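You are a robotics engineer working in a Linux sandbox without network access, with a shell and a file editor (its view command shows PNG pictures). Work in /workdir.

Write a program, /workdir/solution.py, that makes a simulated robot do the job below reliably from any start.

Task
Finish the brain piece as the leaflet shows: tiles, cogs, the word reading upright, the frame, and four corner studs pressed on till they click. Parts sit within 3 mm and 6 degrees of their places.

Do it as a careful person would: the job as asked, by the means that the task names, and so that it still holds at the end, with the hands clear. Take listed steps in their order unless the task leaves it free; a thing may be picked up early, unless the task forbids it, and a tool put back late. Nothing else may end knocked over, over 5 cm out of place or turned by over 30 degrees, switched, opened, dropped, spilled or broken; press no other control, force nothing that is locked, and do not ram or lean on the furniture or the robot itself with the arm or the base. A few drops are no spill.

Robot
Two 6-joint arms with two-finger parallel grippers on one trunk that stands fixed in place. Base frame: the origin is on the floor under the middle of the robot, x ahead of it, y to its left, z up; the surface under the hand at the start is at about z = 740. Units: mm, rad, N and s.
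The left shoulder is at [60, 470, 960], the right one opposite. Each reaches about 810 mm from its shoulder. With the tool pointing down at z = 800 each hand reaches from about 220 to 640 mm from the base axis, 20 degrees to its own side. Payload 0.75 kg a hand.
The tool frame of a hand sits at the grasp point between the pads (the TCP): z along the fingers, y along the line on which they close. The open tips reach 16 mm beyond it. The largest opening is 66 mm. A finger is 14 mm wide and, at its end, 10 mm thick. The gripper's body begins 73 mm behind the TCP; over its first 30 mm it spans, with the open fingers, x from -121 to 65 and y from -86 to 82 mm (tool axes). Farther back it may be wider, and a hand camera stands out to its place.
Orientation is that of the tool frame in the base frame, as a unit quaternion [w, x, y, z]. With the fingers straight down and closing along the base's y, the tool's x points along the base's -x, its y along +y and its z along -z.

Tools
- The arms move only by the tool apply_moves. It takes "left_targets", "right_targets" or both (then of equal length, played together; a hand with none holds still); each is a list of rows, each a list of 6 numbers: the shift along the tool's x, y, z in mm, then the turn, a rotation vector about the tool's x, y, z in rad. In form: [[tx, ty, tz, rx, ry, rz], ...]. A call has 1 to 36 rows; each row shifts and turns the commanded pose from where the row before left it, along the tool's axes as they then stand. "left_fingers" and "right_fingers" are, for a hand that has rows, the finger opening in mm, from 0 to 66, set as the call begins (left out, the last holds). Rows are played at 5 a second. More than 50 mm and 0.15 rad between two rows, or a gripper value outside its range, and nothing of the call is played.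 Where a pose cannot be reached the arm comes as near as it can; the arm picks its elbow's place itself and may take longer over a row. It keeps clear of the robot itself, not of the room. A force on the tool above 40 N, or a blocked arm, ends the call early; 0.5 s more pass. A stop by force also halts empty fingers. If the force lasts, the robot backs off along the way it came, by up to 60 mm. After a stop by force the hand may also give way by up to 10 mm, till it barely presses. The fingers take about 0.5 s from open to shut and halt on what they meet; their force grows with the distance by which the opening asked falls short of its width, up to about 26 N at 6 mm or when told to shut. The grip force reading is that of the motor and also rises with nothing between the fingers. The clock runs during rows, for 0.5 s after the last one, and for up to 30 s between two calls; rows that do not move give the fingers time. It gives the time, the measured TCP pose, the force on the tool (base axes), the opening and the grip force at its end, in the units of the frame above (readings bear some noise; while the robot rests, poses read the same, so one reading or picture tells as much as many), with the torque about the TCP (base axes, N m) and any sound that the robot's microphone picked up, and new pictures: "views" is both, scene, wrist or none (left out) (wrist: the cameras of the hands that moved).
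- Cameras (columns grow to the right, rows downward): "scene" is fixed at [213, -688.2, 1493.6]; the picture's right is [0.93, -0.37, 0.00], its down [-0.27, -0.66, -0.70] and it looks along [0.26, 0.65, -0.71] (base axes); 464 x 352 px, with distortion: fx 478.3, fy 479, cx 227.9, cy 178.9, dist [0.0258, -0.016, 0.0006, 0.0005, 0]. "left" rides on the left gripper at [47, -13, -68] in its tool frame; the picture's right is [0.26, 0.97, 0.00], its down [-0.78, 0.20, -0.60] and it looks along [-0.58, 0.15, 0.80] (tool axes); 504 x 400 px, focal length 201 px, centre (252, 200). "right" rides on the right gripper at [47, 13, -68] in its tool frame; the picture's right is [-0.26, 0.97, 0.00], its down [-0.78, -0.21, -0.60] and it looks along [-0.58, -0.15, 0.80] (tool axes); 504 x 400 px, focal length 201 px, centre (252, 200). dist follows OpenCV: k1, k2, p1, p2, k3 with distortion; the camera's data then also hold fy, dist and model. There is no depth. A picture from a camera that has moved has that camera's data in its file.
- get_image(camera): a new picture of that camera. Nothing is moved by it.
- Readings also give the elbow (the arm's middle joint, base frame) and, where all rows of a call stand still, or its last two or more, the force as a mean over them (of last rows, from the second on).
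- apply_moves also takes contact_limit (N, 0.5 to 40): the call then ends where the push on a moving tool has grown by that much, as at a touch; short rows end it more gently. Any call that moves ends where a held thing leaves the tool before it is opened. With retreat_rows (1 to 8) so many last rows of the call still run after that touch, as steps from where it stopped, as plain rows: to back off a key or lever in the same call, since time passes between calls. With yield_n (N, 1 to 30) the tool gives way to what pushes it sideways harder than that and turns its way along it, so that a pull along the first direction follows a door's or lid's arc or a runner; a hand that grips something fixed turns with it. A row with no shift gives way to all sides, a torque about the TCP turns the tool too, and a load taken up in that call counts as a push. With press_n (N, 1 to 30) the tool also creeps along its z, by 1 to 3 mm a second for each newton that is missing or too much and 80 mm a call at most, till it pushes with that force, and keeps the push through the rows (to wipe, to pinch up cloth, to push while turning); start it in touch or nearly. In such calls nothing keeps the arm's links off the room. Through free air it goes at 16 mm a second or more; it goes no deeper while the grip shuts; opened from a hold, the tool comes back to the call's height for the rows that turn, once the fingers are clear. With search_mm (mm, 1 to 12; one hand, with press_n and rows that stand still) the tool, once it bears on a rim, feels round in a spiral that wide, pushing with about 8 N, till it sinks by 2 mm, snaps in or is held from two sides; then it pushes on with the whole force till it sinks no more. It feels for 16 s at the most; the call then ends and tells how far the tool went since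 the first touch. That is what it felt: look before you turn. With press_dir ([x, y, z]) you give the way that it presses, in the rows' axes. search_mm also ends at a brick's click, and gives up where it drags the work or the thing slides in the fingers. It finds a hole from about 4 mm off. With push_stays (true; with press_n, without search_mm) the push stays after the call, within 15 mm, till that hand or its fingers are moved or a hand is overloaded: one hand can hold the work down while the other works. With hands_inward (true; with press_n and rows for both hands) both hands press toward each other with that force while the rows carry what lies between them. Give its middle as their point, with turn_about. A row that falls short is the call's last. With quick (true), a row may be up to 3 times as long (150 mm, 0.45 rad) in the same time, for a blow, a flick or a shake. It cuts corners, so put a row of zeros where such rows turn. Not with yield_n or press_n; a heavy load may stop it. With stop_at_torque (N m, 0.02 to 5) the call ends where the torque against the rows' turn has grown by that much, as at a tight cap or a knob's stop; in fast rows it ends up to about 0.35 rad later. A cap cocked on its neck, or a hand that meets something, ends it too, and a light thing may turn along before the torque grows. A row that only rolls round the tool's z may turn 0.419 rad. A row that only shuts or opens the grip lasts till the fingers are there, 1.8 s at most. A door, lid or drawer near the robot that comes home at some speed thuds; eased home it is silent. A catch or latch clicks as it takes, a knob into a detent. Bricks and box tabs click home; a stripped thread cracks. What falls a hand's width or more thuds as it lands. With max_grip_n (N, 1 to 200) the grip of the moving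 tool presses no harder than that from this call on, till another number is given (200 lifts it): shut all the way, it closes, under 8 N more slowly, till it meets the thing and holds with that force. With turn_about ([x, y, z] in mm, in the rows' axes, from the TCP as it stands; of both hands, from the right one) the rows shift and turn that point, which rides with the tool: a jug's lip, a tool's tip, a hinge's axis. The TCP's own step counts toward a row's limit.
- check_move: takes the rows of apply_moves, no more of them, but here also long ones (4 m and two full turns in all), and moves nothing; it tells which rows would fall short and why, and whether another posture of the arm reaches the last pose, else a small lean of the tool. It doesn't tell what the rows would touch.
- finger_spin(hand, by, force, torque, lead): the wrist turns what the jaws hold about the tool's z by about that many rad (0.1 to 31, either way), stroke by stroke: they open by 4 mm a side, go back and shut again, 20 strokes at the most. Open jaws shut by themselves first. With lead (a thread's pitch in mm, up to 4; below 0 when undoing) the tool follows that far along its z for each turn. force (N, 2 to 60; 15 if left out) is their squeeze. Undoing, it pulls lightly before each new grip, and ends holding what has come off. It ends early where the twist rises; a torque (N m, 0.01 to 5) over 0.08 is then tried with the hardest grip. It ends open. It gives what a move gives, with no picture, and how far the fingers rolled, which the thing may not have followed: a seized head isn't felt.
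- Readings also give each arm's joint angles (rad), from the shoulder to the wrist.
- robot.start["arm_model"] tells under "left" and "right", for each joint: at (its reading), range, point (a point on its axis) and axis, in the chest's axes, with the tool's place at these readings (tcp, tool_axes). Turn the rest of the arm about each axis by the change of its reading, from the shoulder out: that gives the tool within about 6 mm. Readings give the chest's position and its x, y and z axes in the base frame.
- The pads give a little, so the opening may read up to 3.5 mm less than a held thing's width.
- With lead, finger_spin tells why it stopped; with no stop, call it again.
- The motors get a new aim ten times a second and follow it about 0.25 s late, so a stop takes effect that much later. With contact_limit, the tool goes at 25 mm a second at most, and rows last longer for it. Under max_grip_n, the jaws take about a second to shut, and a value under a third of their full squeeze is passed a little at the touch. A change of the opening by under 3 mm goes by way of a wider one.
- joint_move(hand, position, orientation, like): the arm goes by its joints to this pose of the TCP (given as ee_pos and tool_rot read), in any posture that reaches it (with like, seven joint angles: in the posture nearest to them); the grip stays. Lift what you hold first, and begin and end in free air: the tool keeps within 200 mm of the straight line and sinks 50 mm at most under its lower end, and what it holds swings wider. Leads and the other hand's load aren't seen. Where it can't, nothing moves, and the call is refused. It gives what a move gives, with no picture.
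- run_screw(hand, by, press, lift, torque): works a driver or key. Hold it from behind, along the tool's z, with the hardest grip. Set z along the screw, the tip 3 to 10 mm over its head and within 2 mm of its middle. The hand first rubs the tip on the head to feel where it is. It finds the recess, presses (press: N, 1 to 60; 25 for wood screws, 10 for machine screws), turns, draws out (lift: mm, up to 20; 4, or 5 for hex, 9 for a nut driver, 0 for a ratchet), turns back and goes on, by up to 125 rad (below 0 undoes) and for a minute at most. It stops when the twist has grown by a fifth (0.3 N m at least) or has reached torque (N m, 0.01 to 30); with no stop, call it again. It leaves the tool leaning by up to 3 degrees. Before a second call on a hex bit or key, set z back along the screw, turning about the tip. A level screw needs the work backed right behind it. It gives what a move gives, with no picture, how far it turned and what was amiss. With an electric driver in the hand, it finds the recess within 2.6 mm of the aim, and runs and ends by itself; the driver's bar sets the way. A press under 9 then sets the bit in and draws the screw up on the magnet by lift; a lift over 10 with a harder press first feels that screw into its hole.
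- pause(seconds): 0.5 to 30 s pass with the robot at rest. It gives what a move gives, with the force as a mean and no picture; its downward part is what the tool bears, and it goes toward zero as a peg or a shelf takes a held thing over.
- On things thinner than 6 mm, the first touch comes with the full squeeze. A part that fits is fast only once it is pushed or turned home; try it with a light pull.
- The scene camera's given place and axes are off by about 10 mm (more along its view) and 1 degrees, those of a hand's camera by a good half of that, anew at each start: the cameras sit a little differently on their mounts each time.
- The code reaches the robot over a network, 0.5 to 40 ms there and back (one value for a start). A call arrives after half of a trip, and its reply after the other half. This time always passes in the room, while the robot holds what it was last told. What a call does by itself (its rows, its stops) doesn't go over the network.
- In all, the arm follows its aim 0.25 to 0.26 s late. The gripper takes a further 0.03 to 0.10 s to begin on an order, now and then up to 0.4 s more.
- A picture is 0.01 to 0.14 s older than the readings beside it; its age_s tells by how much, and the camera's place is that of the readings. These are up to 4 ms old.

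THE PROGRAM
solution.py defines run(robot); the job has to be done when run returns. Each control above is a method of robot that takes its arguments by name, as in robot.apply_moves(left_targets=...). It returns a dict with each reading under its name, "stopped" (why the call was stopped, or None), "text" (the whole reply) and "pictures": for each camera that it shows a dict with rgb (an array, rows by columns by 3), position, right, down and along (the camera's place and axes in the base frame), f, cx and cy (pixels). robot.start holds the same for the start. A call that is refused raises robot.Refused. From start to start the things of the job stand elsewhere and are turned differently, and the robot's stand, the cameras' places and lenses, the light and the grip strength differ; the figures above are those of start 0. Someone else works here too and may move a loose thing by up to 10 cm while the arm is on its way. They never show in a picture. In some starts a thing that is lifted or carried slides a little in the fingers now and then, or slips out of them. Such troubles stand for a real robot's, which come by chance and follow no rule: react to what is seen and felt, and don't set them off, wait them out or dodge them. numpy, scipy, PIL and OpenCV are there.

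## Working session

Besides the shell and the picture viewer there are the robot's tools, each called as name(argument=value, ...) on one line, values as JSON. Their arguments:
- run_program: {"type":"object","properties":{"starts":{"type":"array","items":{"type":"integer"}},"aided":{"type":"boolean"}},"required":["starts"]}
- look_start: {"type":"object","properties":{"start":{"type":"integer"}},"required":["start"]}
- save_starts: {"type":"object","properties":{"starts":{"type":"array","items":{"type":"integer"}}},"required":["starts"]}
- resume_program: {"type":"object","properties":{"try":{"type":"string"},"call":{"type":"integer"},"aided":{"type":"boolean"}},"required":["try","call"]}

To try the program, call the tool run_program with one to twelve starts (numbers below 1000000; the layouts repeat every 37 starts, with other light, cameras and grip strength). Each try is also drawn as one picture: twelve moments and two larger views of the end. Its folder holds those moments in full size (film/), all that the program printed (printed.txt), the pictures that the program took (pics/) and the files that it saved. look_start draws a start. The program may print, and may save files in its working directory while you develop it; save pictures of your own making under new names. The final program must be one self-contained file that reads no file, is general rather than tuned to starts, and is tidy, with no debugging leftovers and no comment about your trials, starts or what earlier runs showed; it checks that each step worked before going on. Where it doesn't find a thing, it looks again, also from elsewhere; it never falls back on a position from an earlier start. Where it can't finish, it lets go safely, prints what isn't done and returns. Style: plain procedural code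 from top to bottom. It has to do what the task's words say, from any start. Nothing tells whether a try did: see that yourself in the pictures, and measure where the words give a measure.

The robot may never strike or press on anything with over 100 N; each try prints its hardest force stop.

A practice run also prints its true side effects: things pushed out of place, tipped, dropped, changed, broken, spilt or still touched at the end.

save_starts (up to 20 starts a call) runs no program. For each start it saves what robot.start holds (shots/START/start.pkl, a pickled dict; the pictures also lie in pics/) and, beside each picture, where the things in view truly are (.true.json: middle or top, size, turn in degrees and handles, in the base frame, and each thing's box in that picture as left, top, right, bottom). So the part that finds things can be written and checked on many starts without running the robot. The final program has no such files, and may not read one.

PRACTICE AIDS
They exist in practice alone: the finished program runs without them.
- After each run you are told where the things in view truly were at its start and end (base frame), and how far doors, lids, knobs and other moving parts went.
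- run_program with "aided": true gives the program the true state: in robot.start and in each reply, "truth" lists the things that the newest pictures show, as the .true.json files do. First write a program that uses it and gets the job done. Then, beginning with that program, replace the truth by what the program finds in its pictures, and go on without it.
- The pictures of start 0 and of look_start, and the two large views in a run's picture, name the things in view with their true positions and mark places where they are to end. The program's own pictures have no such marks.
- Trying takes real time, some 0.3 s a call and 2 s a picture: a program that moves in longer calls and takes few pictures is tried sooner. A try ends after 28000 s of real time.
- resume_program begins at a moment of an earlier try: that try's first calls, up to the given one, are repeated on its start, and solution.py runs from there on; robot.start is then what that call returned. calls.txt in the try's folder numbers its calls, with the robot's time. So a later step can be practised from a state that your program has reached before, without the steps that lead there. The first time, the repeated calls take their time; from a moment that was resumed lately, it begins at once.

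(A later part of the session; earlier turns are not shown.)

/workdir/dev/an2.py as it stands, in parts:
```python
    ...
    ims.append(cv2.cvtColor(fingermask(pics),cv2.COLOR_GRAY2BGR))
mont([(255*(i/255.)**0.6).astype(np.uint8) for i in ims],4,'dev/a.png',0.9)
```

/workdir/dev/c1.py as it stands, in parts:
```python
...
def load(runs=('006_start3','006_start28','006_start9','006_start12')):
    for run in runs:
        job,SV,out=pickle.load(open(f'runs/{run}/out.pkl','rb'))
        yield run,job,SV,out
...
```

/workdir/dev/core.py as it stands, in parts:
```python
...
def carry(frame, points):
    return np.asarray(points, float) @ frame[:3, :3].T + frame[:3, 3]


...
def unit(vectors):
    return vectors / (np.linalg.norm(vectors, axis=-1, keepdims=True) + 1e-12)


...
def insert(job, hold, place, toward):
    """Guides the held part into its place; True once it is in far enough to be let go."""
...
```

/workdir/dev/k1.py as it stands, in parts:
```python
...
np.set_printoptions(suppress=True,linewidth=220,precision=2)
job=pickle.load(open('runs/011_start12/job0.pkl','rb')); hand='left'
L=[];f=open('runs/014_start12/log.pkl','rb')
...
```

```bash
cd /workdir; cat src/70_plan.py | grep -v '#DBG'; ls runs; df -h /workdir | tail -1
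```

```text
# ---------------------------------------------------------------- planning

PLANNED_REACH = 596.0
LOWEST_JOINTS, HIGHEST_JOINTS = (-180, -180, -180, -75, 15, -165), (180, 68.3, 65, 75, 118, 165)
LEANS = np.arange(-30, 51, 5) * DEG
# Cuts through a finger: z, x from and to, and y from and to beyond the tip.
FINGER_CUTS = [(16.5, -2, 9, 0, 4), (10, -4, 10.5, 0, 7), (2, -6.5, 11.5, 1, 10), (-8, -10, 13.5, 2, 13),
               (-21, -14, 16, 3, 18), (-35, -19, 20, 4, 45), (-55, -26, 24, 6, 55)]
BODY_POINTS = ([(x, y, -73) for x in (-35, 35) for y in (-86, -43, 0, 43, 86)]
               + [(x, y, z) for y in (-28, 0, 28) for x, z in ((68, -73), (47, -64), (-80, -73), (-121, -73), (-121, -135))]
               + [(x, y, -200) for x in (-45, 45) for y in (-45, 45)])
TIP = np.array([3.5, 0, 16.2])
# How far ahead the robot keeps the TCP and the gripper's body, to be clear of its own trunk.
LEAST_AHEAD, BODY_AHEAD = 228.0, 178.0


def obstacles(job, skip=None):
    loose = [(thing["pose"], thing["kind"]) for thing in job["loose"] if thing is not skip]
    return [job["board"], job["leaflet"]] + built(job) + loose


def varied(job, costs):
    """Costs with some chance in them once a step has gone wrong, so that the next try differs."""
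    return costs + min(job["setbacks"], 4) * 0.6 * job["chance"].random(costs.shape)


def height_maps(job, skip=None):
    """The height of everything on a millimetre grid: with a slight margin, with a wide one, and its lows."""
    x, y = map_grid(1.0)
    top = np.full((x.size, y.size), TABLE_Z, np.float32)
    for frame, model in obstacles(job, skip):
        corners = carry(frame, model["corners"])[:, :2] - MAP_LOW
        rows, columns = (slice(max(int(low), 0), max(int(high) + 2, 0)) for low, high in zip(corners.min(0), corners.max(0)))
        for planes in model["solids"]:
            nx, ny, nz, offset = moved_solid(frame, planes).T[..., None, None]
            nz = np.where(abs(nz) < 1e-6, 1e-6, nz)
            z = -(nx * x[rows] + ny * y[:, columns] + offset) / nz
            upper, lower = np.where(nz > 0, z, np.inf).min(0), np.where(nz < 0, z, -np.inf).max(0)
            top[rows, columns] = np.maximum(top[rows, columns], np.where(upper > lower, upper, 0))
    near, wide = (cv2.getStructuringElement(cv2.MORPH_ELLIPSE, (size, size)) for size in (5, 17))
    return {"near": cv2.dilate(top, near), "wide": cv2.dilate(top, wide),
            "low": cv2.erode(np.where(table_depth(job, x, y) > 0, top, np.float32(0)), wide)}


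def look_up(heights, points):
    cells = np.clip(np.round(points[..., :2] - MAP_LOW).astype(int), 0, np.array(heights.shape) - 1)
    return heights[cells[..., 0], cells[..., 1]]


def hand_points(widths, gap):
    """Points on the hand, for each width of a grip that opens by the gap on each side."""
    fingers = np.array([(x, side * y, z, side) for z, x0, x1, y0, y1 in FINGER_CUTS for side in (-1, 1)
                        for x in (x0, (x0 + x1) / 2, x1) for y in (y0, (y0 + y1 + gap) / 2, y1 + gap)])
    points = np.vstack([fingers, np.c_[BODY_POINTS, np.zeros(len(BODY_POINTS))]])
    return points[:, :3] + np.multiply.outer(np.asarray(widths) / 2, np.outer(points[:, 3], [0, 1, 0]))


def carry_all(frames, points):
    return points @ frames[..., :3, :3].swapaxes(-1, -2) + frames[..., None, :3, 3]


def within_limits(hand, tools, reach):
    """Which tool poses the arm can take."""
    joints, body = backward(hand, tools) / DEG, carry_all(tools, np.array(BODY_POINTS))
    clear = (body[..., 0] + 0.2 * np.maximum(body[..., 2] - 860, 0)).min(-1) > BODY_AHEAD
    return ((wrist_reach(hand, tools) < reach) & clear & (tools[..., 0, 3] > LEAST_AHEAD)
            & np.all((joints > LOWEST_JOINTS) & (joints < HIGHEST_JOINTS), axis=-1))


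def tool_costs(world, hand, tools, widths, gap):
    """How awkward each tool pose is; endless where the arm can't take it or the hand would touch something."""
    costs = np.full(tools.shape[:-2], np.inf)
    able = within_limits(hand, tools, PLANNED_REACH)
    tools = tools[able]
    points = carry_all(tools, hand_points(np.broadcast_to(widths, able.shape)[able], gap))
    touching, crowded = (points[..., 2] - look_up(world[name], points) < 0.3 for name in ("near", "wide"))
    joints = backward(hand, tools)
    cost = (((1 + tools[:, 2, 2]) * 12) + (tools[:, 2, 1] / 0.12) ** 2 + (joints[:, 5] / 2.5) ** 2 + (joints[:, 3] / 0.9) ** 2
            + (np.maximum(wrist_reach(hand, tools) - 560, 0) / 22) ** 2 + (np.maximum(joints[:, 1] / DEG - 62, 0) / 3) ** 2
            + (np.maximum(joints[:, 4] / DEG - 102, 0) / 5) ** 2 + 0.25 * crowded.sum(1))
    costs[able] = np.where(touching.any(1), np.inf, cost)
    return costs


def resting_frame(thing):
    """The frame at a part's middle, within the part, whose axes are its own and whose z points up the most."""
    rot = max(Rotation.create_group("O").as_matrix(), key=lambda rot: (thing["pose"][:3, :3] @ rot)[2, 2] + 1e-3 * rot.trace())
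    return pose(np.round(rot), UP * thing["kind"]["size"][2] / 2)


def grasp_table(kind, rest, rough=False):
    """The ways to hold a part that rests like this: tool poses in the part's frame, like ones along the first axis.

    Rough ways meet the part askew; they only serve to fetch it from where no square grip reaches.
    """
    upright, on_end, is_round = rest[2, 2] > 0.5, abs(rest[2, 2]) > 0.5, kind["turns"] == ROUND
    extent, rows = abs(rest[:3, :3]).T @ kind["size"], []
    turns, count = kind["turns"] if upright else 1, ROUND if is_round and on_end else 4
    offsets = {200: np.arange(-20, 66, 16 if rough else 8), 60: (-14, 0, 14)}.get(kind["size"][0], (0,))
    skews = np.array([0] if count == ROUND or not rough else [-30, -15, 0, 15, 30]) * DEG
    rolls = np.array([-18, -9, 0, 9, 18] if rough else [0]) * DEG
    for heading in np.arange(count // turns) * 2 * np.pi / count:
        ahead, closing = rot_z(heading).T[:2]
        width = kind["size"][0] if count == ROUND else abs(closing) @ extent
        if width > 61 or (is_round and abs(rest[2, :3] @ closing) > 0.5):
            continue
        for lean, offset, higher, skew, roll in product(LEANS, offsets if width < 50 else (0,), (0, 3), skews, rolls):
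            if upright:
                contact = UP * (kind["grip"] + 5.5 * abs(np.sin(lean)) + higher - extent[2] / 2)
            else:
                contact = UP * (higher / 2 - 1) - rest[2, :3] * 2.5 * is_round
            rot = rot_z(heading + skew) @ rot_x(roll) @ tool_rot(0, lean)
            wide = width / np.cos(skew) + 24 * abs(np.tan(skew)) + 10 * abs(np.sin(roll))
            cost = (0.6 * higher + 3 * (width > 50) + (skew / 0.2) ** 2
                    + (((offset - 44) / 30) ** 2 if extent[0] > 100 else abs(offset) / 10))
            if wide < 62 and (BODY_POINTS @ rot[2]).min() - TIP @ rot[2] + contact[2] > extent[2] / 2 + 4:
                rows.append((rest @ pose(rot, contact - offset * ahead - rot @ TIP), wide, cost, lean, heading))
    table = dict(zip(("tools", "width", "cost", "lean", "heading"), map(np.array, zip(*rows))))
    return dict(table, tools=np.array([level(0, 0, 0, turn * 2 * np.pi / turns) @ table["tools"] for turn in range(turns)]))


def grasp_costs(world, hand, frame, table, gap, wanted=True):
    """For each way to hold a part at this pose, its cost and which of the like ones is best."""
    costs = np.full(table["tools"].shape[:2], np.inf)
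    wanted = np.broadcast_to(wanted, costs.shape[1])
    if wanted.any():
        costs[:, wanted] = tool_costs(world, hand, frame @ table["tools"][:, wanted], table["width"][wanted], gap)
    return costs.min(0), costs.argmin(0)


def free_spots(world, kind):
    """Level poses on bare, flat ground with room for a part and the fingers round it."""
    half = kind["size"][:2] / 2 + [4, 12] if kind["size"][0] > 100 else np.full(2, kind["size"][0] / 2 + 14)
    patch = np.array([(u, v, 0) for u, v in product(*(np.linspace(-reach, reach, int(reach / 6) + 2) for reach in half))])
    places = np.array(list(product(np.arange(230, 620, 12.0), np.arange(-408, 409, 24.0), [0])))
    found = []
    for yaw in np.arange(0, 360, 30) * DEG:
        spots = np.tile(level(0, 0, 0, yaw), (len(places), 1, 1))
        spots[:, :3, 3] = places
        spots[:, 2, 3] = look_up(world["near"], carry_all(spots, patch)).max(1)
        lows = look_up(world["low"], carry_all(spots, patch * [*np.maximum(1 - 16 / half, 0), 0])).min(1)
        found.append(spots[(spots[:, 2, 3] < BOARD_Z + 0.5) & (spots[:, 2, 3] - lows < 0.5)])
    return np.vstack(found)


def plan_entry(hand, table, choice, like, put, final):
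    return {"hand": hand, "grasp": table["tools"][like, choice], "width": table["width"][choice], "put": put,
            "final": final}


def plan_transfer(job, world, thing, goal, table, picks):
    """Straight to the goal if one hand can do that, else to a spot from which one can; None if there is no way."""
    kind = thing["kind"]
    ends = {hand: grasp_costs(world, hand, shift(0, 0, 1.5) @ goal, table, 2.5) for hand in HANDS}
    places = {hand: ends[hand][0] + table["cost"] for hand in HANDS}
    hand = min(HANDS, key=lambda hand: (picks[hand][0] + places[hand]).min())
    choice = np.argmin(picks[hand][0] + places[hand])
    if np.isfinite(picks[hand][0][choice] + places[hand][choice]) and not thing.get("askew"):
        put = goal @ table["tools"][ends[hand][1][choice], choice]
        return plan_entry(hand, table, choice, picks[hand][1][choice], put, True)
    if not any(np.isfinite(picks[hand][0]).any() for hand in HANDS):
        return None
    spots = free_spots(world, kind)
    spots = spots[np.arctan2(spots[:, 1, 0], spots[:, 0, 0]) % (2 * np.pi) < 2 * np.pi / kind["turns"] - 0.01]
    giver, taker = (min(HANDS, key=lambda hand: costs[hand].min()) for costs in ({h: picks[h][0] for h in HANDS}, places))
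    far = np.maximum(*(np.linalg.norm(spots[:, :2, 3] - shoulder(hand)[:2], axis=1) for hand in (giver, taker)))
    near = np.linalg.norm(spots[:, :2, 3] - thing["pose"][:2, 3], axis=1)
    best, found = (np.inf, None), 0
    for spot in spots[np.argsort(np.maximum(far, 480) + 0.1 * near)][:500]:
        onward = min((grasp_costs(world, hand, spot, table, 5, np.isfinite(places[hand]))[0] + places[hand]).min() for hand in HANDS)
        for hand in HANDS if np.isfinite(onward) else ():
            puts, likes = grasp_costs(world, hand, spot, table, 5, np.isfinite(picks[hand][0]))
            costs = onward + puts + picks[hand][0] + table["cost"]
            choice = np.argmin(costs)
            found += np.isfinite(costs[choice])
            if costs[choice] < best[0]:
                put = spot @ table["tools"][likes[choice], choice]
                best = costs[choice], plan_entry(hand, table, choice, picks[hand][1][choice], put, False)
        if found > 25:
            break
    return best[1]


def tipping_turns(kind):
    """Turns that take a part past its balance. The hand rolls a bar; with other parts it leans on."""
    return np.array([-49, 49] if "bar" in kind["name"] else [-70, -60, 60, 70]) * DEG


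def tipped_by(kind, rest, heading, turn):
    """The pose of a part that was taken from this heading, once the hand has made such a turn."""
    return pose((rot_x(turn) if "bar" in kind["name"] else rot_y(-turn)) @ rot_z(-heading)) @ inverse(rest)


def tipping_costs(kind, rest, table, turn):
    """For each way to hold a part, how awkward it is to tip it by this turn; endless unless that helps to right it."""
    ups = np.array([tipped_by(kind, rest, heading, turn)[2, :3] for heading in table["heading"]])
    righted = ups[:, 2] > 0.7 if rest[2, 2] > -0.5 else abs(ups[:, 2]) < 0.6
    helps = (righted & (abs(ups) @ kind["size"] < 45)) | (turn == 0)
    lean = table["lean"] + turn * ("bar" not in kind["name"])
    costs = table["cost"] + 12 * (1 - np.cos(lean)) + 3 * (abs(turn) < 65 * DEG)
    return np.where(helps & (lean > LEANS[0] - 0.01) & (lean < LEANS[-1] + 0.01), costs, np.inf)


def onward_cost(world, kind, frame):
    """How awkward it will be to go on righting a part that is let go in this pose."""
    rest = resting_frame({"kind": kind, "pose": frame})
    if rest[2, 2] > 0.5:
        return 0.0
    settled = level(*(frame @ rest)[:2, 3], 0, yaw_of(frame @ rest)) @ inverse(rest)
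    settled = raised(settled, carry(frame, kind["corners"])[:, 2].min() - carry(settled, kind["corners"])[:, 2].min())
    table = grasp_table(kind, rest)
    costs = np.min([tipping_costs(kind, rest, table, turn) for turn in tipping_turns(kind)], axis=0)
    return min((grasp_costs(world, hand, settled, table, 5, np.isfinite(costs))[0] + costs).min() for hand in HANDS)


def plan_set_down(job, world, thing, rest, table, picks, turns):
    """Brings a part to a handy spot, tipping it toward upright by one of the given turns on the way."""
    kind, options = thing["kind"], []
    spots = free_spots(world, kind)
    for hand, turn in product(HANDS, turns):
        away = np.linalg.norm(spots[:, :2, 3] - shoulder(hand)[:2], axis=1)
        awkward = ((away - 420) / 70) ** 2 + np.linalg.norm(spots[:, :2, 3] - thing["pose"][:2, 3], axis=1) / 200
        costs = picks[hand][0] + tipping_costs(kind, rest, table, turn)
        for choice in [choice for choice in np.argsort(costs)[:6] if np.isfinite(costs[choice])]:
            tipped, width = tipped_by(kind, rest, table["heading"][choice], turn), table["width"][choice]
            tool, lowest = tipped @ table["tools"][0, choice], carry(tipped, kind["corners"])[:, 2].min()
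            fall = max(lowest + 0.4 - carry(tool, hand_points(width, 5))[:, 2].min(), 0)
            tools = spots @ raised(tool, fall - lowest)
            order = np.argsort(awkward + 1e3 * ~within_limits(hand, tools, PLANNED_REACH))[:400]
            totals = costs[choice] + 2 * fall + awkward[order] + tool_costs(world, hand, tools[order], width, 5)
            options += [(total, hand, choice, tool) for total, tool in zip(varied(job, totals), tools[order]) if total < np.inf]
    best, tried = (np.inf, None), []
    for total, hand, choice, tool in sorted(options, key=lambda option: option[0]):
        frame = tool @ inverse(table["tools"][0, choice])
        if total >= best[0] or len(tried) >= 60:
            break
        if not any((abs(frame - other)[:3] < [0.3, 0.3, 0.3, 30]).all() for other in tried):
            tried.append(frame)
            total += min(onward_cost(world, kind, frame), 50)
            if total < best[0]:
                best = total, plan_entry(hand, table, choice, picks[hand][1][choice], tool, False)
    return best[1]


def easiest_approach(job, world, place, table, rolls):
    """The place, rolled a little about its long axis where that brings it within easier reach."""
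    places = [place @ pose(rot_x(roll), (0, 0, 12 * abs(roll))) for roll in rolls]
    costs = [min((grasp_costs(world, hand, shift(0, 0, 1.5) @ job["panel"] @ other, table, 2.5)[0] + table["cost"]).min()
                 for hand in HANDS) + (roll / 0.08) ** 2 for other, roll in zip(places, rolls)]
    return places[np.argmin(costs)]


def plan_move(job, thing, place):
    """The next pick and put that brings a part toward its place on the panel (without one: to a handy spot), or None."""
    world, rest = height_maps(job, thing), resting_frame(thing)
    for gap, rough in ((5, False), (2.5, False), (4, True)):
        table = grasp_table(thing["kind"], rest, rough)
        table["cost"] = varied(job, table["cost"])
        picks = {hand: grasp_costs(world, hand, thing["pose"], table, gap) for hand in HANDS}
        if rough or place is None:
            plan = None
        elif rest[2, 2] > 0.5:
            if "bar" in thing["kind"]["name"] and gap == 5:
                place = easiest_approach(job, world, place, table, np.array([0, -3, 3, -5, 5]) * DEG)
            plan = plan_transfer(job, world, thing, job["panel"] @ place, table, picks)
        else:
            plan = plan_set_down(job, world, thing, rest, table, picks, tipping_turns(thing["kind"]))
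        if not plan and gap < 5:
            plan = plan_set_down(job, world, thing, rest, table, picks, [0.0])
        if plan:
            return dict(plan, gap=gap, rough=rough, place=place)
    return None


019_start17
019_start18
019_start21
019_start22
019_start23
019_start25
019_start26
019_start27
019_start29
019_start30
019_start31
019_start32
020_start27
020_start29
020_start33
020_start34
020_start36
020_start37
020_start38
020_start40
020_start42
020_start46
020_start49
020_start65
021_start33
022_start20
022_start33
022_start8
023_start20
023_start33
024_start20
024_start33
025_start20
025_start33
026_start33
026_start34
026_start42
026_start50
026_start51
026_start52
026_start53
026_start54
026_start55
026_start56
026_start57
026_start58
/dev/vda        252G  7.1G   75G   9% /
```

View /workdir/runs/026_start52/film.png

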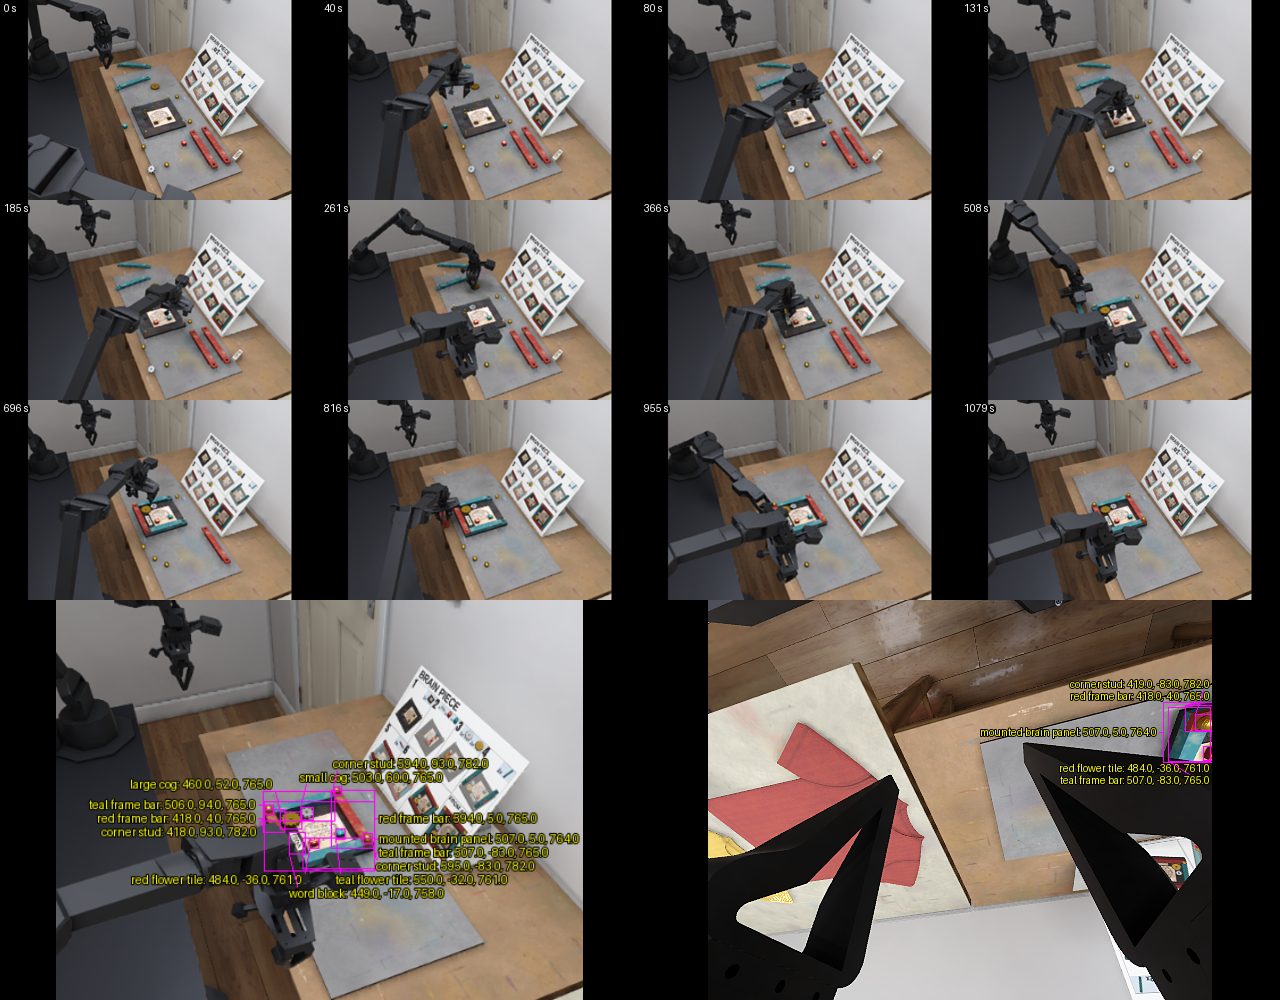

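```bash
cd /workdir; ls runs/026_start52 runs/026_start52/film; cat dev/sum.sh; dev/sum.sh 026 | head -80; tail -5 runs/026_start52/calls.txt
```

```text
runs/026_start52:
calls.txt
film
film.png
job0.pkl
job1.pkl
job10.pkl
job11.pkl
job12.pkl
job2.pkl
job3.pkl
job4.pkl
job5.pkl
job6.pkl
job7.pkl
job8.pkl
job9.pkl
log.pkl
notes.txt
pics
printed.txt
snaps.pkl
solution.py
survey0.pkl
survey1.pkl

runs/026_start52/film:
00_0s.png
01_40s.png
02_80s.png
03_131s.png
04_185s.png
05_261s.png
06_366s.png
07_508s.png
08_696s.png
09_816s.png
10_955s.png
11_1079s.png
#!/bin/bash
for d in /workdir/runs/$1_start*; do echo "== ${d##*start}: $(grep END $d/notes.txt | cut -d'[' -f1) | $(grep 'STEP\|STOPPED\|SETBACK\|FALLEN\|NO PLAN\|STALLED\|regripped\|pop\|REFUSED\|OUT OF\|MAKE\|PEEK\|ROLL' $d/notes.txt | sed 's/|[0-9]*|[0-9]* */:/; s/SETBACK /S/; s/STOPPED.*left the tool.*/SLIP/; s/STOPPED.*/STOP/' | cut -c1-24 | awk '/STEP/{s=$2; next} {printf "%s%s; ", (s==t?"":"["s"]"), $0; t=s}' | cut -c1-420)"; done
== 33: 569|858|1077 END 13  | 
== 34: 567|835|1069 END 13  | [4]208:STOP; 210:STOP; [8]420:STOP; 
== 42: 639|982|1243 END 13  | [1]88:S1; 90:S2; 
== 50: 555|872|1076 END 13  | [11]470:S1; 472:S2; 
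== 51: 602|933|1175 END 13  | [2]116:STALLED; [4]188:S1; 190:S2; [9]463:S1; [10]511:STALLED; 
== 52: 695|1078|1384 END 13  | [4]231:MAKE ROOM True; [8]476:S1; [12]684:STALLED; 
== 53: 553|830|1050 END 13  | [5]236:OUT OF REACH False; 236:FALLEN [471.9  242.9; 236:S1; 
== 54: 563|891|1079 END 13  | [6]287:SLIP; 287:FALLEN [340.63 139.5; 287:S1; 292:S2; 
== 55: 621|926|1207 END 13  | 
== 56: 534|810|1024 END 13  | 
== 57: 563|840|1043 END 13  | 
== 58: 548|850|1058 END 13  | [11]465:S1; 467:S2; 
691 1069.2 s joint_move
692 1071.3 s apply_moves
693 1073.2 s apply_moves
694 1077.7 s apply_moves
695 1078.5 s joint_move
```

```bash
cd /workdir; cat dev/wrap.py; cat src/35_parts.py | grep -v '#DBG'; python3 - <<'E'
import pickle
L=pickle.load(open('runs/026_start52/log.pkl','rb'))
print(type(L),len(L)); 
for e in L[::-1]:
    if isinstance(e,(tuple,list)):
        print([type(x) for x in e]); r=e[-1]
    else: r=e
    if r.get('truth'):
        print(r['truth'][:3]); break
E
```

```text
# ======== dev wrapper
import pickle, time, os
ONLY = range(13)
CALLS = [0, 0.0, time.time()]
class Logged:
    def __init__(s, robot):
        s.r = robot; s.start = robot.start; s.Refused = robot.Refused; s.f = open('log.pkl', 'wb')
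    def __getattr__(s, name):
        def call(**a):
            r = getattr(s.r, name)(**a); CALLS[0] += 1; CALLS[1] = r.get('time', CALLS[1])
            pickle.dump((name, a, {k: v for k, v in r.items() if k != 'pictures'}), s.f); s.f.flush()
            return r
        return call
np.set_printoptions(suppress=True, linewidth=200, precision=2)
def note(*a):
    with open('notes.txt', 'a') as f: print('%d|%.0f|%.0f' % (CALLS[0], CALLS[1], time.time() - CALLS[2]), *a, file=f)
def snap(job, tag, view, items, others=()):
    name = lambda m: m.get('name', 'panel')
    with open('snaps.pkl', 'ab') as f:
        pickle.dump(dict(call=CALLS[0], tag=tag, view={k: v for k, v in view.items() if k != 'rgb'}, items=[(p, name(m)) for p, m in items], others=[(p, name(m)) for p, m in others],
                         errors={h: job[h]['errors'] for h in HANDS}, balance=job[view['hand']]['balance'], panel=job['panel']), f)
def checkpoint(job, number):
    pickle.dump({k: v for k, v in job.items() if k not in ('robot', 'reply')}, open('job%d.pkl' % number, 'wb'))
def keep(name, obj):
    pickle.dump(obj, open(name, 'wb'))
# The steps in their order: the kind of part and its place on the panel.
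STEPS = ([(name, level(*POCKETS[name], POCKET_Z, 0)) for name in ("red tile", "teal tile")]
         + [(name, level(*AXLES[name], COLLAR_Z, 0)) for name in ("small cog", "large cog")]
         + [("word", level(*SLOT, SLOT_Z, 0))]
         + [("teal bar", level(u, 0, 0, np.pi / 2)) for u in (-POST_AT, POST_AT)]
         + [("red bar", level(0, v, 0, 0)) for v in (-POST_AT, POST_AT)]
         + [("stud", level(*corner, 18, 0)) for corner in CORNERS])


def block_shape(size, tint):
    corners = box_corners((-size[0] / 2, -size[1] / 2, 0), (size[0] / 2, size[1] / 2, size[2]))
    return shape(body_edges(corners, tint, 1.5), [corners])


def cog_shape(teeth, root, tip):
    tooth = np.array([[np.sqrt(root ** 2 - 2.2 ** 2), -2.2, 9], [tip, -1.25, 9], [tip, 1.25, 9],
                      [np.sqrt(root ** 2 - 2.2 ** 2), 2.2, 9]])
    rim = np.vstack([tooth @ rot_z(angle).T for angle in np.arange(teeth) * 2 * np.pi / teeth])
    samples = outline(rim, ANY) + outline(ring((0, 0), 3.45, 9, 14), DARK)
    return dict(shape(samples, [turned((0, 0), [(tip, 0), (tip, 9)], 16)]))


def bar_shape(tint, tab_low, tab_high):
    middle = box_corners((-76, -12, 0), (76, 12, 18))
    tabs = box_corners((-100, -12, tab_low), (100, 12, tab_high))
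    samples = [sample for sample in body_edges(middle, tint, 4) if not tab_low <= sample[0][2] <= tab_high]
    samples += [sample for sample in body_edges(tabs, tint, 4) if abs(sample[0][0]) > 76 or sample[0][2] != 9]
    for end in (-POST_AT, POST_AT):
        samples += outline(ring((end, 0), 4.65, tab_high, 16), DARK)
    return shape(samples, [middle, tabs])


def stud_shape():
    dome = [(9.4 * np.cos(angle), 8.5 + 7 * np.sin(angle)) for angle in np.linspace(0, 1.45, 6)]
    samples = body_edges(turned((0, 0), [(9.4, 0)] + dome, 24), GOLD, 1.5)
    samples = [sample[:5] + (False,) for sample in samples] + outline(ring((0, 0), 4.3, 0, 16)[::-1], DARK, 2, -UP)
    return shape(samples, [turned((0, 0), [(9.3, 0)] + dome[::2], 12)])


def mark(drawing, z, face):
    """What is drawn on a face (8 pixels a mm, light is 1) as points with their shades."""
    drawing = cv2.GaussianBlur(drawing, (0, 0), 4)[3::6, 3::6]
    rows, columns = np.indices(drawing.shape).reshape(2, -1) * 0.75
    return {"point": np.c_[columns - columns.mean(), rows.mean() - rows, np.full(rows.shape, z)],
            "shade": drawing.ravel(), "face": face}


def flower_mark(petals, radius):
    drawing = np.zeros((120, 120), np.float32)
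    cv2.circle(drawing, (60, 60), 14, 0.6, -1)
    for x, y, _ in ring((60, 60), 4.7 * 8, 0, petals):
        cv2.circle(drawing, (round(x), round(y)), round(radius * 8), 1, -1)
    return mark(drawing, 17.0, UP)


def hole_mark():
    drawing = np.ones((96, 96), np.float32)
    cv2.circle(drawing, (48, 48), 34, 0, -1)
    return mark(drawing, 0.0, -UP)


def word_mark():
    drawing = np.ones((108, 432), np.float32)
    strokes = [(x, -4, x, 4, 2.3) for x in (-20, -12.2, -5.4, -0.4, 15.9)] + [
        (-24.7, 4.7, 9, 4.7, 0.7), (10, 4.7, 23.5, 4.7, 0.5), (-23, -4.4, 6, -4.4, 0.5), (13.5, -4.4, 24.5, -4.4, 0.5),
        (-24.3, 4.5, -24.3, 2.6, 0.8), (-15.6, 4.5, -15.6, 2.6, 0.8), (-12, 0.3, -5, 0.3, 0.8), (4.5, -4, 4.5, 4, 0.8),
        (5.3, 4, 11, -3.6, 2.2), (11.4, -4, 11.4, 4, 0.8), (17, 0, 22.5, 4.6, 0.8), (18.7, 0.6, 22.8, -3.9, 2.1)]
    for x0, y0, x1, y1, thick in strokes:
        cv2.line(drawing, (round(216 + 8 * x0), round(54 - 8 * y0)), (round(216 + 8 * x1), round(54 - 8 * y1)), 0,
                 round(8 * thick))
    return mark(drawing, 15.0, UP)


def part_kinds():
    """Each kind's shape, size and tint, how many turns about z look alike, how low the fingertips
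    may grip, how far it slides into its place, and its mark."""
    kinds = {
        "red tile": (block_shape((17, 17, 17), RED), (17, 17, 17), RED, 4, 9.0, PAPER_Z - POCKET_Z, flower_mark(4, 2.6)),
        "teal tile": (block_shape((17, 17, 17), TEAL), (17, 17, 17), TEAL, 4, 9.0, PAPER_Z - POCKET_Z, flower_mark(8, 1.4)),
        "small cog": (cog_shape(9, 12.6, 16.1), (32, 32, 9), LIGHT, ROUND, 1.8, 13.0, None),
        "large cog": (cog_shape(14, 20.6, 24.1), (48, 48, 9), GOLD, ROUND, 1.8, 13.0, None),
        "word": (block_shape((60, 16, 15), ANY), (60, 16, 15), LIGHT, 1, 9.0, -SLOT_Z, word_mark()),
        "teal bar": (bar_shape(TEAL, 0, 9), (200, 24, 18), TEAL, 2, 7.0, POST_Z, None),
        "red bar": (bar_shape(RED, 9, 18), (200, 24, 18), RED, 2, 7.0, 18.0, None),
        "stud": (stud_shape(), (19, 19, 15.5), GOLD, ROUND, 4.5, POST_Z - 18, hole_mark())}
    return {name: dict(model, name=name, size=np.array(size, float), colour=colour, turns=turns, grip=grip,
                       entry=entry, mark=drawn)
            for name, (model, size, colour, turns, grip, entry, drawn) in kinds.items()}


<class 'tuple'> 3
[{'name': 'mounted brain panel', 'centre': [502.0, 0.0, 764.0], 'size': [200.0, 200.0, 36.0], 'yaw': -90.0, 'tilt': 0, 'foot_top_z': [746.0, 782.0]}, {'name': 'teal flower tile', 'centre': [343.0, 2.0, 748.0], 'size': [17.0, 17.0, 17.0], 'yaw': 100.0, 'tilt': 0, 'foot_top_z': [740.0, 757.0]}, {'name': 'red flower tile', 'centre': [548.0, -190.0, 754.0], 'size': [17.0, 17.0, 17.0], 'yaw': -91.0, 'tilt': 0, 'foot_top_z': [746.0, 763.0]}]
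```

```bash
cd /workdir; cat > dev/seat.py <<'E'
import pickle, sys, glob, numpy as np
def load(p):
    out=[]
    with open(p,'rb') as f:
        while True:
            try: out.append(pickle.load(f))
            except Exception: return out
names=['red flower tile','teal flower tile','small cog','large cog','word block']
for d in sorted(sum([glob.glob('runs/%s_start*'%a) for a in sys.argv[1:]],[])):
    try: L=load(d+'/log.pkl')
    except Exception as e: continue
    steps={int(l.split()[2]):int(l.split('|')[0]) for l in open(d+'/notes.txt') if ' STEP ' in l}
    out=[]
    for k,n in enumerate(names):
        if k+1 not in steps: continue
        rel=[]
        for name,a,r in L[steps[k+1]:]:
            T={t['name']:t for t in (r.get('truth') or [])}
            if n in T and 'mounted brain panel' in T:
                p=T['mounted brain panel']; t=T[n]; y=np.radians(p['yaw']); c,s=np.cos(y),np.sin(y)
                dx=np.array(t['centre'])-p['centre']
                rel.append([c*dx[0]+s*dx[1],-s*dx[0]+c*dx[1],t['centre'][2],(t['yaw']-p['yaw']+180)%360-180,t['tilt']])
        rel=np.array(rel)
        if len(rel): out.append('%s z%d-%d d%.0f t%d y%d'%(n.split()[0],rel[:,2].min(),rel[:,2].max(),np.ptp(rel[:,:2],axis=0).max(),rel[:,4].max(),rel[-1,3]))
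    print(d[5:],' | '.join(out))
E
python3 dev/seat.py 019 020 026
```

```text
019_start17 red z761-761 d1 t0 y-90 | teal z761-761 d2 t0 y0 | small z765-765 d1 t0 y-121 | large z765-765 d1 t0 y-149 | word z758-758 d1 t0 y0
019_start18 red z761-761 d1 t0 y179 | teal z761-761 d2 t0 y90 | small z765-765 d1 t0 y-82 | large z765-766 d1 t0 y-28 | word z758-758 d1 t0 y0
019_start21 red z761-761 d2 t0 y-90 | teal z761-761 d2 t0 y-180 | small z765-765 d2 t0 y101 | large z765-765 d2 t0 y83 | word z758-758 d2 t0 y0
019_start22 red z761-761 d2 t0 y-1 | teal z761-761 d2 t0 y90 | small z765-765 d3 t0 y174 | large z765-765 d1 t0 y-55 | word z758-758 d2 t0 y0
019_start23 red z761-761 d2 t0 y-90 | teal z761-761 d2 t0 y-90 | small z765-765 d2 t0 y79 | large z765-765 d2 t0 y-98 | word z758-758 d1 t0 y1
019_start25 red z761-761 d2 t0 y-180 | teal z761-761 d2 t0 y-90 | small z765-765 d1 t0 y-13 | large z765-765 d2 t0 y11 | word z758-758 d2 t0 y0
019_start26 red z761-761 d1 t0 y-180 | teal z761-761 d1 t0 y-89 | small z765-765 d2 t0 y90 | large z765-765 d2 t0 y89 | word z758-758 d2 t0 y0
019_start27 red z761-761 d1 t0 y-180 | teal z761-761 d1 t0 y90 | small z765-765 d1 t0 y-91 | large z765-765 d1 t0 y-106 | word z758-758 d0 t0 y1
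019_start29 red z761-761 d2 t0 y-90 | teal z761-761 d1 t0 y90 | small z765-765 d1 t0 y114 | large z765-766 d1 t0 y124 | word z758-758 d1 t0 y0
019_start30 red z761-761 d2 t0 y-91 | teal z761-761 d2 t0 y-90 | small z765-765 d2 t0 y-135 | large z765-765 d2 t0 y118 | word z758-758 d1 t0 y-1
019_start31 red z761-762 d2 t0 y90 | teal z761-762 d1 t0 y90 | small z765-765 d1 t0 y73 | large z765-765 d2 t0 y-168 | word z758-759 d1 t0 y0
019_start32 red z761-761 d2 t0 y-90 | teal z761-761 d2 t0 y90 | small z765-765 d1 t0 y111 | large z765-765 d3 t0 y-90 | word z758-758 d2 t0 y0
020_start27 red z761-761 d1 t0 y-180 | teal z761-761 d1 t0 y90 | small z765-765 d1 t0 y-85 | large z765-765 d2 t0 y-103 | word z758-759 d2 t2 y1
020_start29 red z761-766 d1 t3 y-91 | teal z761-762 d2 t3 y90 | small z765-769 d2 t3 y116 | large z765-771 d2 t3 y118 | word z758-764 d2 t3 y-1
020_start33 red z761-761 d2 t0 y-180 | teal z761-761 d2 t0 y-91 | small z765-765 d1 t0 y179 | large z765-765 d1 t0 y-43 | word z758-758 d1 t0 y0
020_start34 
020_start36 red z761-761 d2 t0 y0 | teal z761-761 d2 t0 y-180 | small z765-765 d1 t0 y0 | large z765-765 d1 t0 y13 | word z758-759 d1 t1 y1
020_start37 red z761-761 d2 t0 y90 | teal z761-761 d1 t0 y-90 | small z765-765 d2 t0 y-35 | large z765-765 d2 t0 y-76 | word z758-758 d2 t0 y0
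020_start38 red z761-761 d2 t0 y0 | teal z761-762 d2 t0 y-180 | small z765-765 d2 t0 y-142 | large z765-765 d1 t0 y-5 | word z758-758 d1 t0 y0
020_start40 red z761-761 d2 t0 y-90 | teal z761-761 d3 t0 y-1 | small z765-765 d1 t0 y-44 | large z765-765 d1 t0 y-43 | word z758-758 d2 t0 y0
020_start42 red z761-761 d1 t0 y-90 | teal z761-761 d2 t0 y0 | small z765-765 d2 t0 y106 | large z765-765 d1 t0 y-57 | word z758-758 d1 t0 y0
020_start46 red z761-761 d2 t0 y90 | teal z761-761 d2 t0 y-180 | small z765-765 d2 t0 y15 | large z765-765 d2 t0 y-53 | word z758-758 d1 t0 y0
020_start49 red z761-761 d2 t0 y-90 | teal z761-761 d2 t0 y-180 | small z765-765 d2 t0 y-147 | large z765-765 d2 t0 y-73 | word z758-759 d2 t1 y0
020_start65 red z761-761 d2 t0 y-180 | teal z761-761 d2 t0 y0 | small z765-765 d2 t0 y164 | large z765-765 d2 t0 y-82 | word z758-758 d2 t0 y-1
026_start33 red z761-761 d2 t0 y-180 | teal z761-761 d2 t0 y-90 | small z765-765 d2 t0 y173 | large z765-765 d2 t0 y-45 | word z758-758 d2 t0 y0
026_start34 red z761-761 d2 t0 y-90 | teal z761-761 d1 t0 y-179 | small z765-765 d2 t0 y-9 | large z765-765 d2 t0 y-59 | word z758-758 d1 t0 y0
026_start42 red z761-761 d2 t0 y-90 | teal z761-761 d2 t0 y-90 | small z765-766 d2 t0 y104 | large z765-765 d2 t0 y-41 | word z758-758 d2 t0 y0
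026_start50 red z761-761 d2 t0 y-1 | teal z761-761 d2 t0 y90 | small z765-765 d2 t0 y119 | large z765-765 d2 t0 y54 | word z758-758 d2 t0 y0
026_start51 red z761-761 d1 t0 y0 | teal z761-761 d2 t0 y-90 | small z765-765 d1 t0 y-174 | large z765-765 d1 t0 y163 | word z758-758 d1 t0 y0
026_start52 red z761-761 d2 t0 y90 | teal z761-761 d2 t0 y90 | small z765-765 d2 t0 y71 | large z765-765 d2 t0 y-102 | word z758-758 d1 t0 y0
026_start53 red z761-761 d2 t0 y-90 | teal z761-761 d2 t0 y0 | small z765-765 d2 t0 y62 | large z765-765 d2 t0 y-118 | word z758-758 d2 t0 y-1
026_start54 red z761-761 d1 t0 y-90 | teal z761-761 d2 t0 y1 | small z765-765 d1 t0 y-120 | large z765-765 d2 t0 y-148 | word z758-758 d2 t0 y0
026_start55 red z761-761 d2 t0 y-180 | teal z761-761 d2 t0 y90 | small z765-765 d2 t0 y-76 | large z765-765 d2 t0 y22 | word z758-758 d2 t0 y0
026_start56 red z761-761 d1 t0 y90 | teal z761-761 d2 t0 y90 | small z765-765 d2 t0 y56 | large z765-765 d2 t0 y174 | word z758-758 d2 t0 y0
026_start57 red z761-761 d1 t0 y0 | teal z761-761 d1 t0 y0 | small z765-765 d1 t0 y104 | large z765-765 d1 t0 y80 | word z758-758 d1 t0 y0
026_start58 red z761-761 d1 t0 y-90 | teal z761-761 d1 t0 y-180 | small z765-765 d2 t0 y109 | large z765-765 d2 t0 y73 | word z758-758 d2 t0 y0
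```

```bash
cd /workdir; ls start0 start0/pics shots | head -70; python3 - <<'E'
import json,glob
f=sorted(glob.glob('shots/0/pics/*.true.json'))
print(f)
d=json.load(open(f[0]))
print(type(d)); 
for t in (d if isinstance(d,list) else d.get('things',d)): print(t)
E
ls runs/026_start52/pics | head; ls runs/026_start52/pics | wc -l
```

```text
shots:
0
1
10
11
12
13
14
15
16
17
18
19
2
20
21
22
23
24
25
26
27
28
29
3
30
31
32
33
34
35
36
4
5
6
7
8
9

start0:
pics

start0/pics:
000_left.json
000_left.png
000_right.json
000_right.png
000_scene.json
000_scene.png
['shots/0/pics/000_left.true.json', 'shots/0/pics/000_right.true.json', 'shots/0/pics/000_scene.true.json']
<class 'dict'>
{'name': 'mounted brain panel', 'centre': [452.0, -50.0, 764.0], 'size': [200.0, 200.0, 36.0], 'yaw': -90.0, 'tilt': 0, 'foot_top_z': [746.0, 782.0], 'box': [63, 30, 223, 196]}
{'name': 'teal flower tile', 'centre': [419.0, 92.0, 754.0], 'size': [17.0, 17.0, 17.0], 'yaw': -106.0, 'tilt': 0, 'foot_top_z': [746.0, 763.0], 'box': [230, 131, 245, 148]}
{'name': 'red flower tile', 'centre': [669.0, -358.0, 749.0], 'size': [17.0, 17.0, 17.0], 'yaw': 90.0, 'tilt': 90, 'foot_top_z': [740.0, 757.0]}
{'name': 'large cog', 'centre': [470.0, 154.0, 750.0], 'size': [47.0, 47.0, 9.0], 'yaw': -178.0, 'tilt': 0, 'foot_top_z': [746.0, 755.0], 'box': [249, 162, 275, 186]}
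{'name': 'small cog', 'centre': [333.0, -280.0, 750.0], 'size': [31.0, 31.0, 9.0], 'yaw': -97.0, 'tilt': 0, 'foot_top_z': [746.0, 755.0]}
{'name': 'word block', 'centre': [302.0, 85.0, 747.0], 'size': [60.0, 16.0, 15.0], 'yaw': -69.0, 'tilt': 0, 'foot_top_z': [740.0, 755.0], 'box': [234, 47, 281, 64]}
{'name': 'teal frame bar', 'centre': [460.0, 253.0, 755.0], 'size': [200.0, 24.0, 18.0], 'yaw': -175.0, 'tilt': 0, 'foot_top_z': [746.0, 764.0], 'box': [289, 133, 345, 224]}
{'name': 'red frame bar', 'centre': [557.0, -295.0, 755.0], 'size': [200.0, 24.0, 18.0], 'yaw': -90.0, 'tilt': 0, 'foot_top_z': [746.0, 764.0], 'box': [0, 130, 41, 144]}
{'name': 'teal frame bar', 'centre': [537.0, 362.0, 753.0], 'size': [200.0, 24.0, 18.0], 'yaw': -164.0, 'tilt': 6, 'foot_top_z': [740.0, 766.0], 'box': [346, 189, 362, 202]}
{'name': 'red frame bar', 'centre': [405.0, -208.0, 755.0], 'size': [200.0, 24.0, 18.0], 'yaw': 0.0, 'tilt': 0, 'foot_top_z': [746.0, 764.0], 'box': [0, 0, 60, 132]}
{'name': 'corner stud', 'centre': [324.0, 211.0, 751.0], 'size': [19.0, 19.0, 16.0], 'yaw': 76.0, 'tilt': 24, 'foot_top_z': [739.0, 763.0], 'box': [324, 99, 339, 114]}
{'name': 'corner stud', 'centre': [608.0, 229.0, 754.0], 'size': [19.0, 19.0, 16.0], 'yaw': -93.0, 'tilt': 0, 'foot_top_z': [746.0, 761.0], 'box': [268, 228, 276, 237]}
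{'name': 'corner stud', 'centre': [505.0, -355.0, 754.0], 'size': [19.0, 19.0, 16.0], 'yaw': 163.0, 'tilt': 0, 'foot_top_z': [746.0, 761.0]}
{'name': 'corner stud', 'centre': [432.0, -320.0, 754.0], 'size': [19.0, 19.0, 16.0], 'yaw': 38.0, 'tilt': 0, 'foot_top_z': [746.0, 761.0]}
{'name': 'gray project board', 'centre': [492.0, -50.0, 743.0], 'size': [780.0, 320.0, 6.0], 'yaw': -90.0, 'tilt': 0, 'foot_top_z': [740.0, 746.0], 'box': [0, 0, 398, 252]}
000_left.json
000_left.png
000_right.json
000_right.png
000_scene.json
000_scene.png
006_left.json
006_left.png
007_left.json
007_left.png
420
```

View /workdir/start0/pics/000_scene.png

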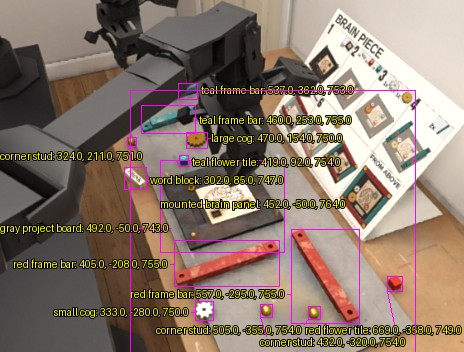

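```bash
cd /workdir; grep -n "leaflet" src/*.py | head -20; cat runs/026_start52/pics/007_left.json | head -c 600; sed -n '/def find_furniture/,/^def /p' src/60_detect.py; sed -n '/def leaflet_shape/,/^def /p' src/*.py
```

```text
src/60_detect.py:81:    """Finds the board and the leaflet's stand; False if either isn't seen."""
src/60_detect.py:88:    leaflet_score, leaflet = peak(score * (u > 140) * (abs(v) < 300), yaws, TABLE_Z)
src/60_detect.py:91:    job["leaflet"] = leaflet, shape([], [np.array(stand)])
src/60_detect.py:92:    return board_score > 0.3 and leaflet_score > 0.15
src/60_detect.py:137:    u, v = in_frame(job["leaflet"][0], x, y)
src/60_detect.py:139:    maps = {tint: evidence * free for tint, evidence in evidence_maps(job, views, BOARD_Z + 7, [job["leaflet"]]).items()}
src/70_plan.py:19:    return [job["board"], job["leaflet"]] + built(job) + loose
{"position": [289.2, 183.3, 1022.3], "right": [0.3421, 0.9395, 0.0222], "down": [0.7921, -0.301, 0.5311], "along": [0.5056, -0.1641, -0.847], "f": 201.3, "cx": 252.0, "cy": 200.0, "age_s": 0.041}def find_furniture(job, views):
    """Finds the board and the leaflet's stand; False if either isn't seen."""
    maps = evidence_maps(job, views, TABLE_Z + 3)
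    score, yaws = scan(maps[GRAY], box_depth(160, 390), 440, np.arange(-12, 12.1, 0.5) * DEG, (0, 12), (-12, 0))
    board_score, board = peak(score, yaws, TABLE_Z)
    score, yaws = scan(1 - maps[DARK], lambda u, v: np.where(u < 30, np.minimum(u, 210 - abs(v)), 99), 240,
                       np.arange(-20, 20.1, 1) * DEG, (0, 20), (-12, 0))
    u, v = in_frame(board, *map_grid(MAP_CELL))
    leaflet_score, leaflet = peak(score * (u > 140) * (abs(v) < 300), yaws, TABLE_Z)
    stand = [[x, y, z] for y in (-212.0, 212.0) for x, z in ((-5, 0), (-5, 6), (128, 268), (200, 268), (200, 0))]
    job["board"] = board, shape([], [box_corners((-160, -390, -5), (160, 390, BOARD_Z - TABLE_Z))])
    job["leaflet"] = leaflet, shape([], [np.array(stand)])
    return board_score > 0.3 and leaflet_score > 0.15


def board_depth(job, x, y):
```

```bash
cd /workdir; cat > dev/lf.py <<'E'
import sys, glob, json, pickle, numpy as np, cv2
sys.path.insert(0,'dev')
from core import *
best=[]
for d in glob.glob('runs/026_start*')+glob.glob('runs/020_start*'):
    try: job=pickle.load(open(d+'/job0.pkl','rb'))
    except Exception as e: continue
    F=job['leaflet'][0]
    e=unit(np.array([133,0,262.])); 
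    for f in glob.glob(d+'/pics/*_[lr]*.json'):
        if 'true' in f: continue
        c=json.load(open(f))
        R=np.array([c['right'],c['down'],c['along']]); p=np.array(c['position'])
        P=carry(F,[[-5+e[0]*45,-60,6+e[2]*45]])[0]
        q=R@(P-p)
        if q[2]<10: continue
        u,v=q[:2]/q[2]*c['f']+[c['cx'],c['cy']]
        if not(40<u<464 and 40<v<360): continue
        n=F[:3,:3]@np.array([-e[2],0,e[0]])
        dist=np.linalg.norm(q); res=abs(n@(P-p))/dist/dist**2/(q[2]/dist)**3
        best.append((res,dist,f,F,c))
best.sort(key=lambda b:-b[0])
ims=[]
for res,dist,f,F,c in best:
    im=cv2.imread(f.replace('.json','.png'))
    s,t=np.meshgrid(np.arange(60,-212,-0.5),np.arange(130,-10,-0.5))
    P=carry(F,np.stack([-5+e[0]*t,s,6+e[2]*t],-1))
    R=np.array([c['right'],c['down'],c['along']]); q=(P-np.array(c['position']))@R.T
    uv=(q[...,:2]/q[...,2:]*c['f']+[c['cx'],c['cy']]).astype(np.float32)
    o=cv2.remap(im,uv[...,0],uv[...,1],cv2.INTER_CUBIC)
    if (o[100:260,150:330].max(-1)<45).mean()>0.3: continue
    if any(f.split('/')[1]==g for g,_ in ims): continue
    print(f,dist); ims.append((f.split('/')[1],o))
    if len(ims)==6: break
o=[i for _,i in ims]
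cv2.imwrite('dev/a.png',np.vstack([np.hstack(o[i:i+2]) for i in (0,2,4)]))
E
python3 dev/lf.py
```

```text
runs/026_start58/pics/410_right.json 183.8708505176469
runs/026_start50/pics/043_right.json 168.00138949816193
runs/026_start55/pics/572_right.json 173.0739617851412
runs/026_start42/pics/168_right.json 252.5856590588236
runs/026_start34/pics/588_right.json 176.4979982925579
runs/026_start57/pics/487_right.json 177.86236765039317
```

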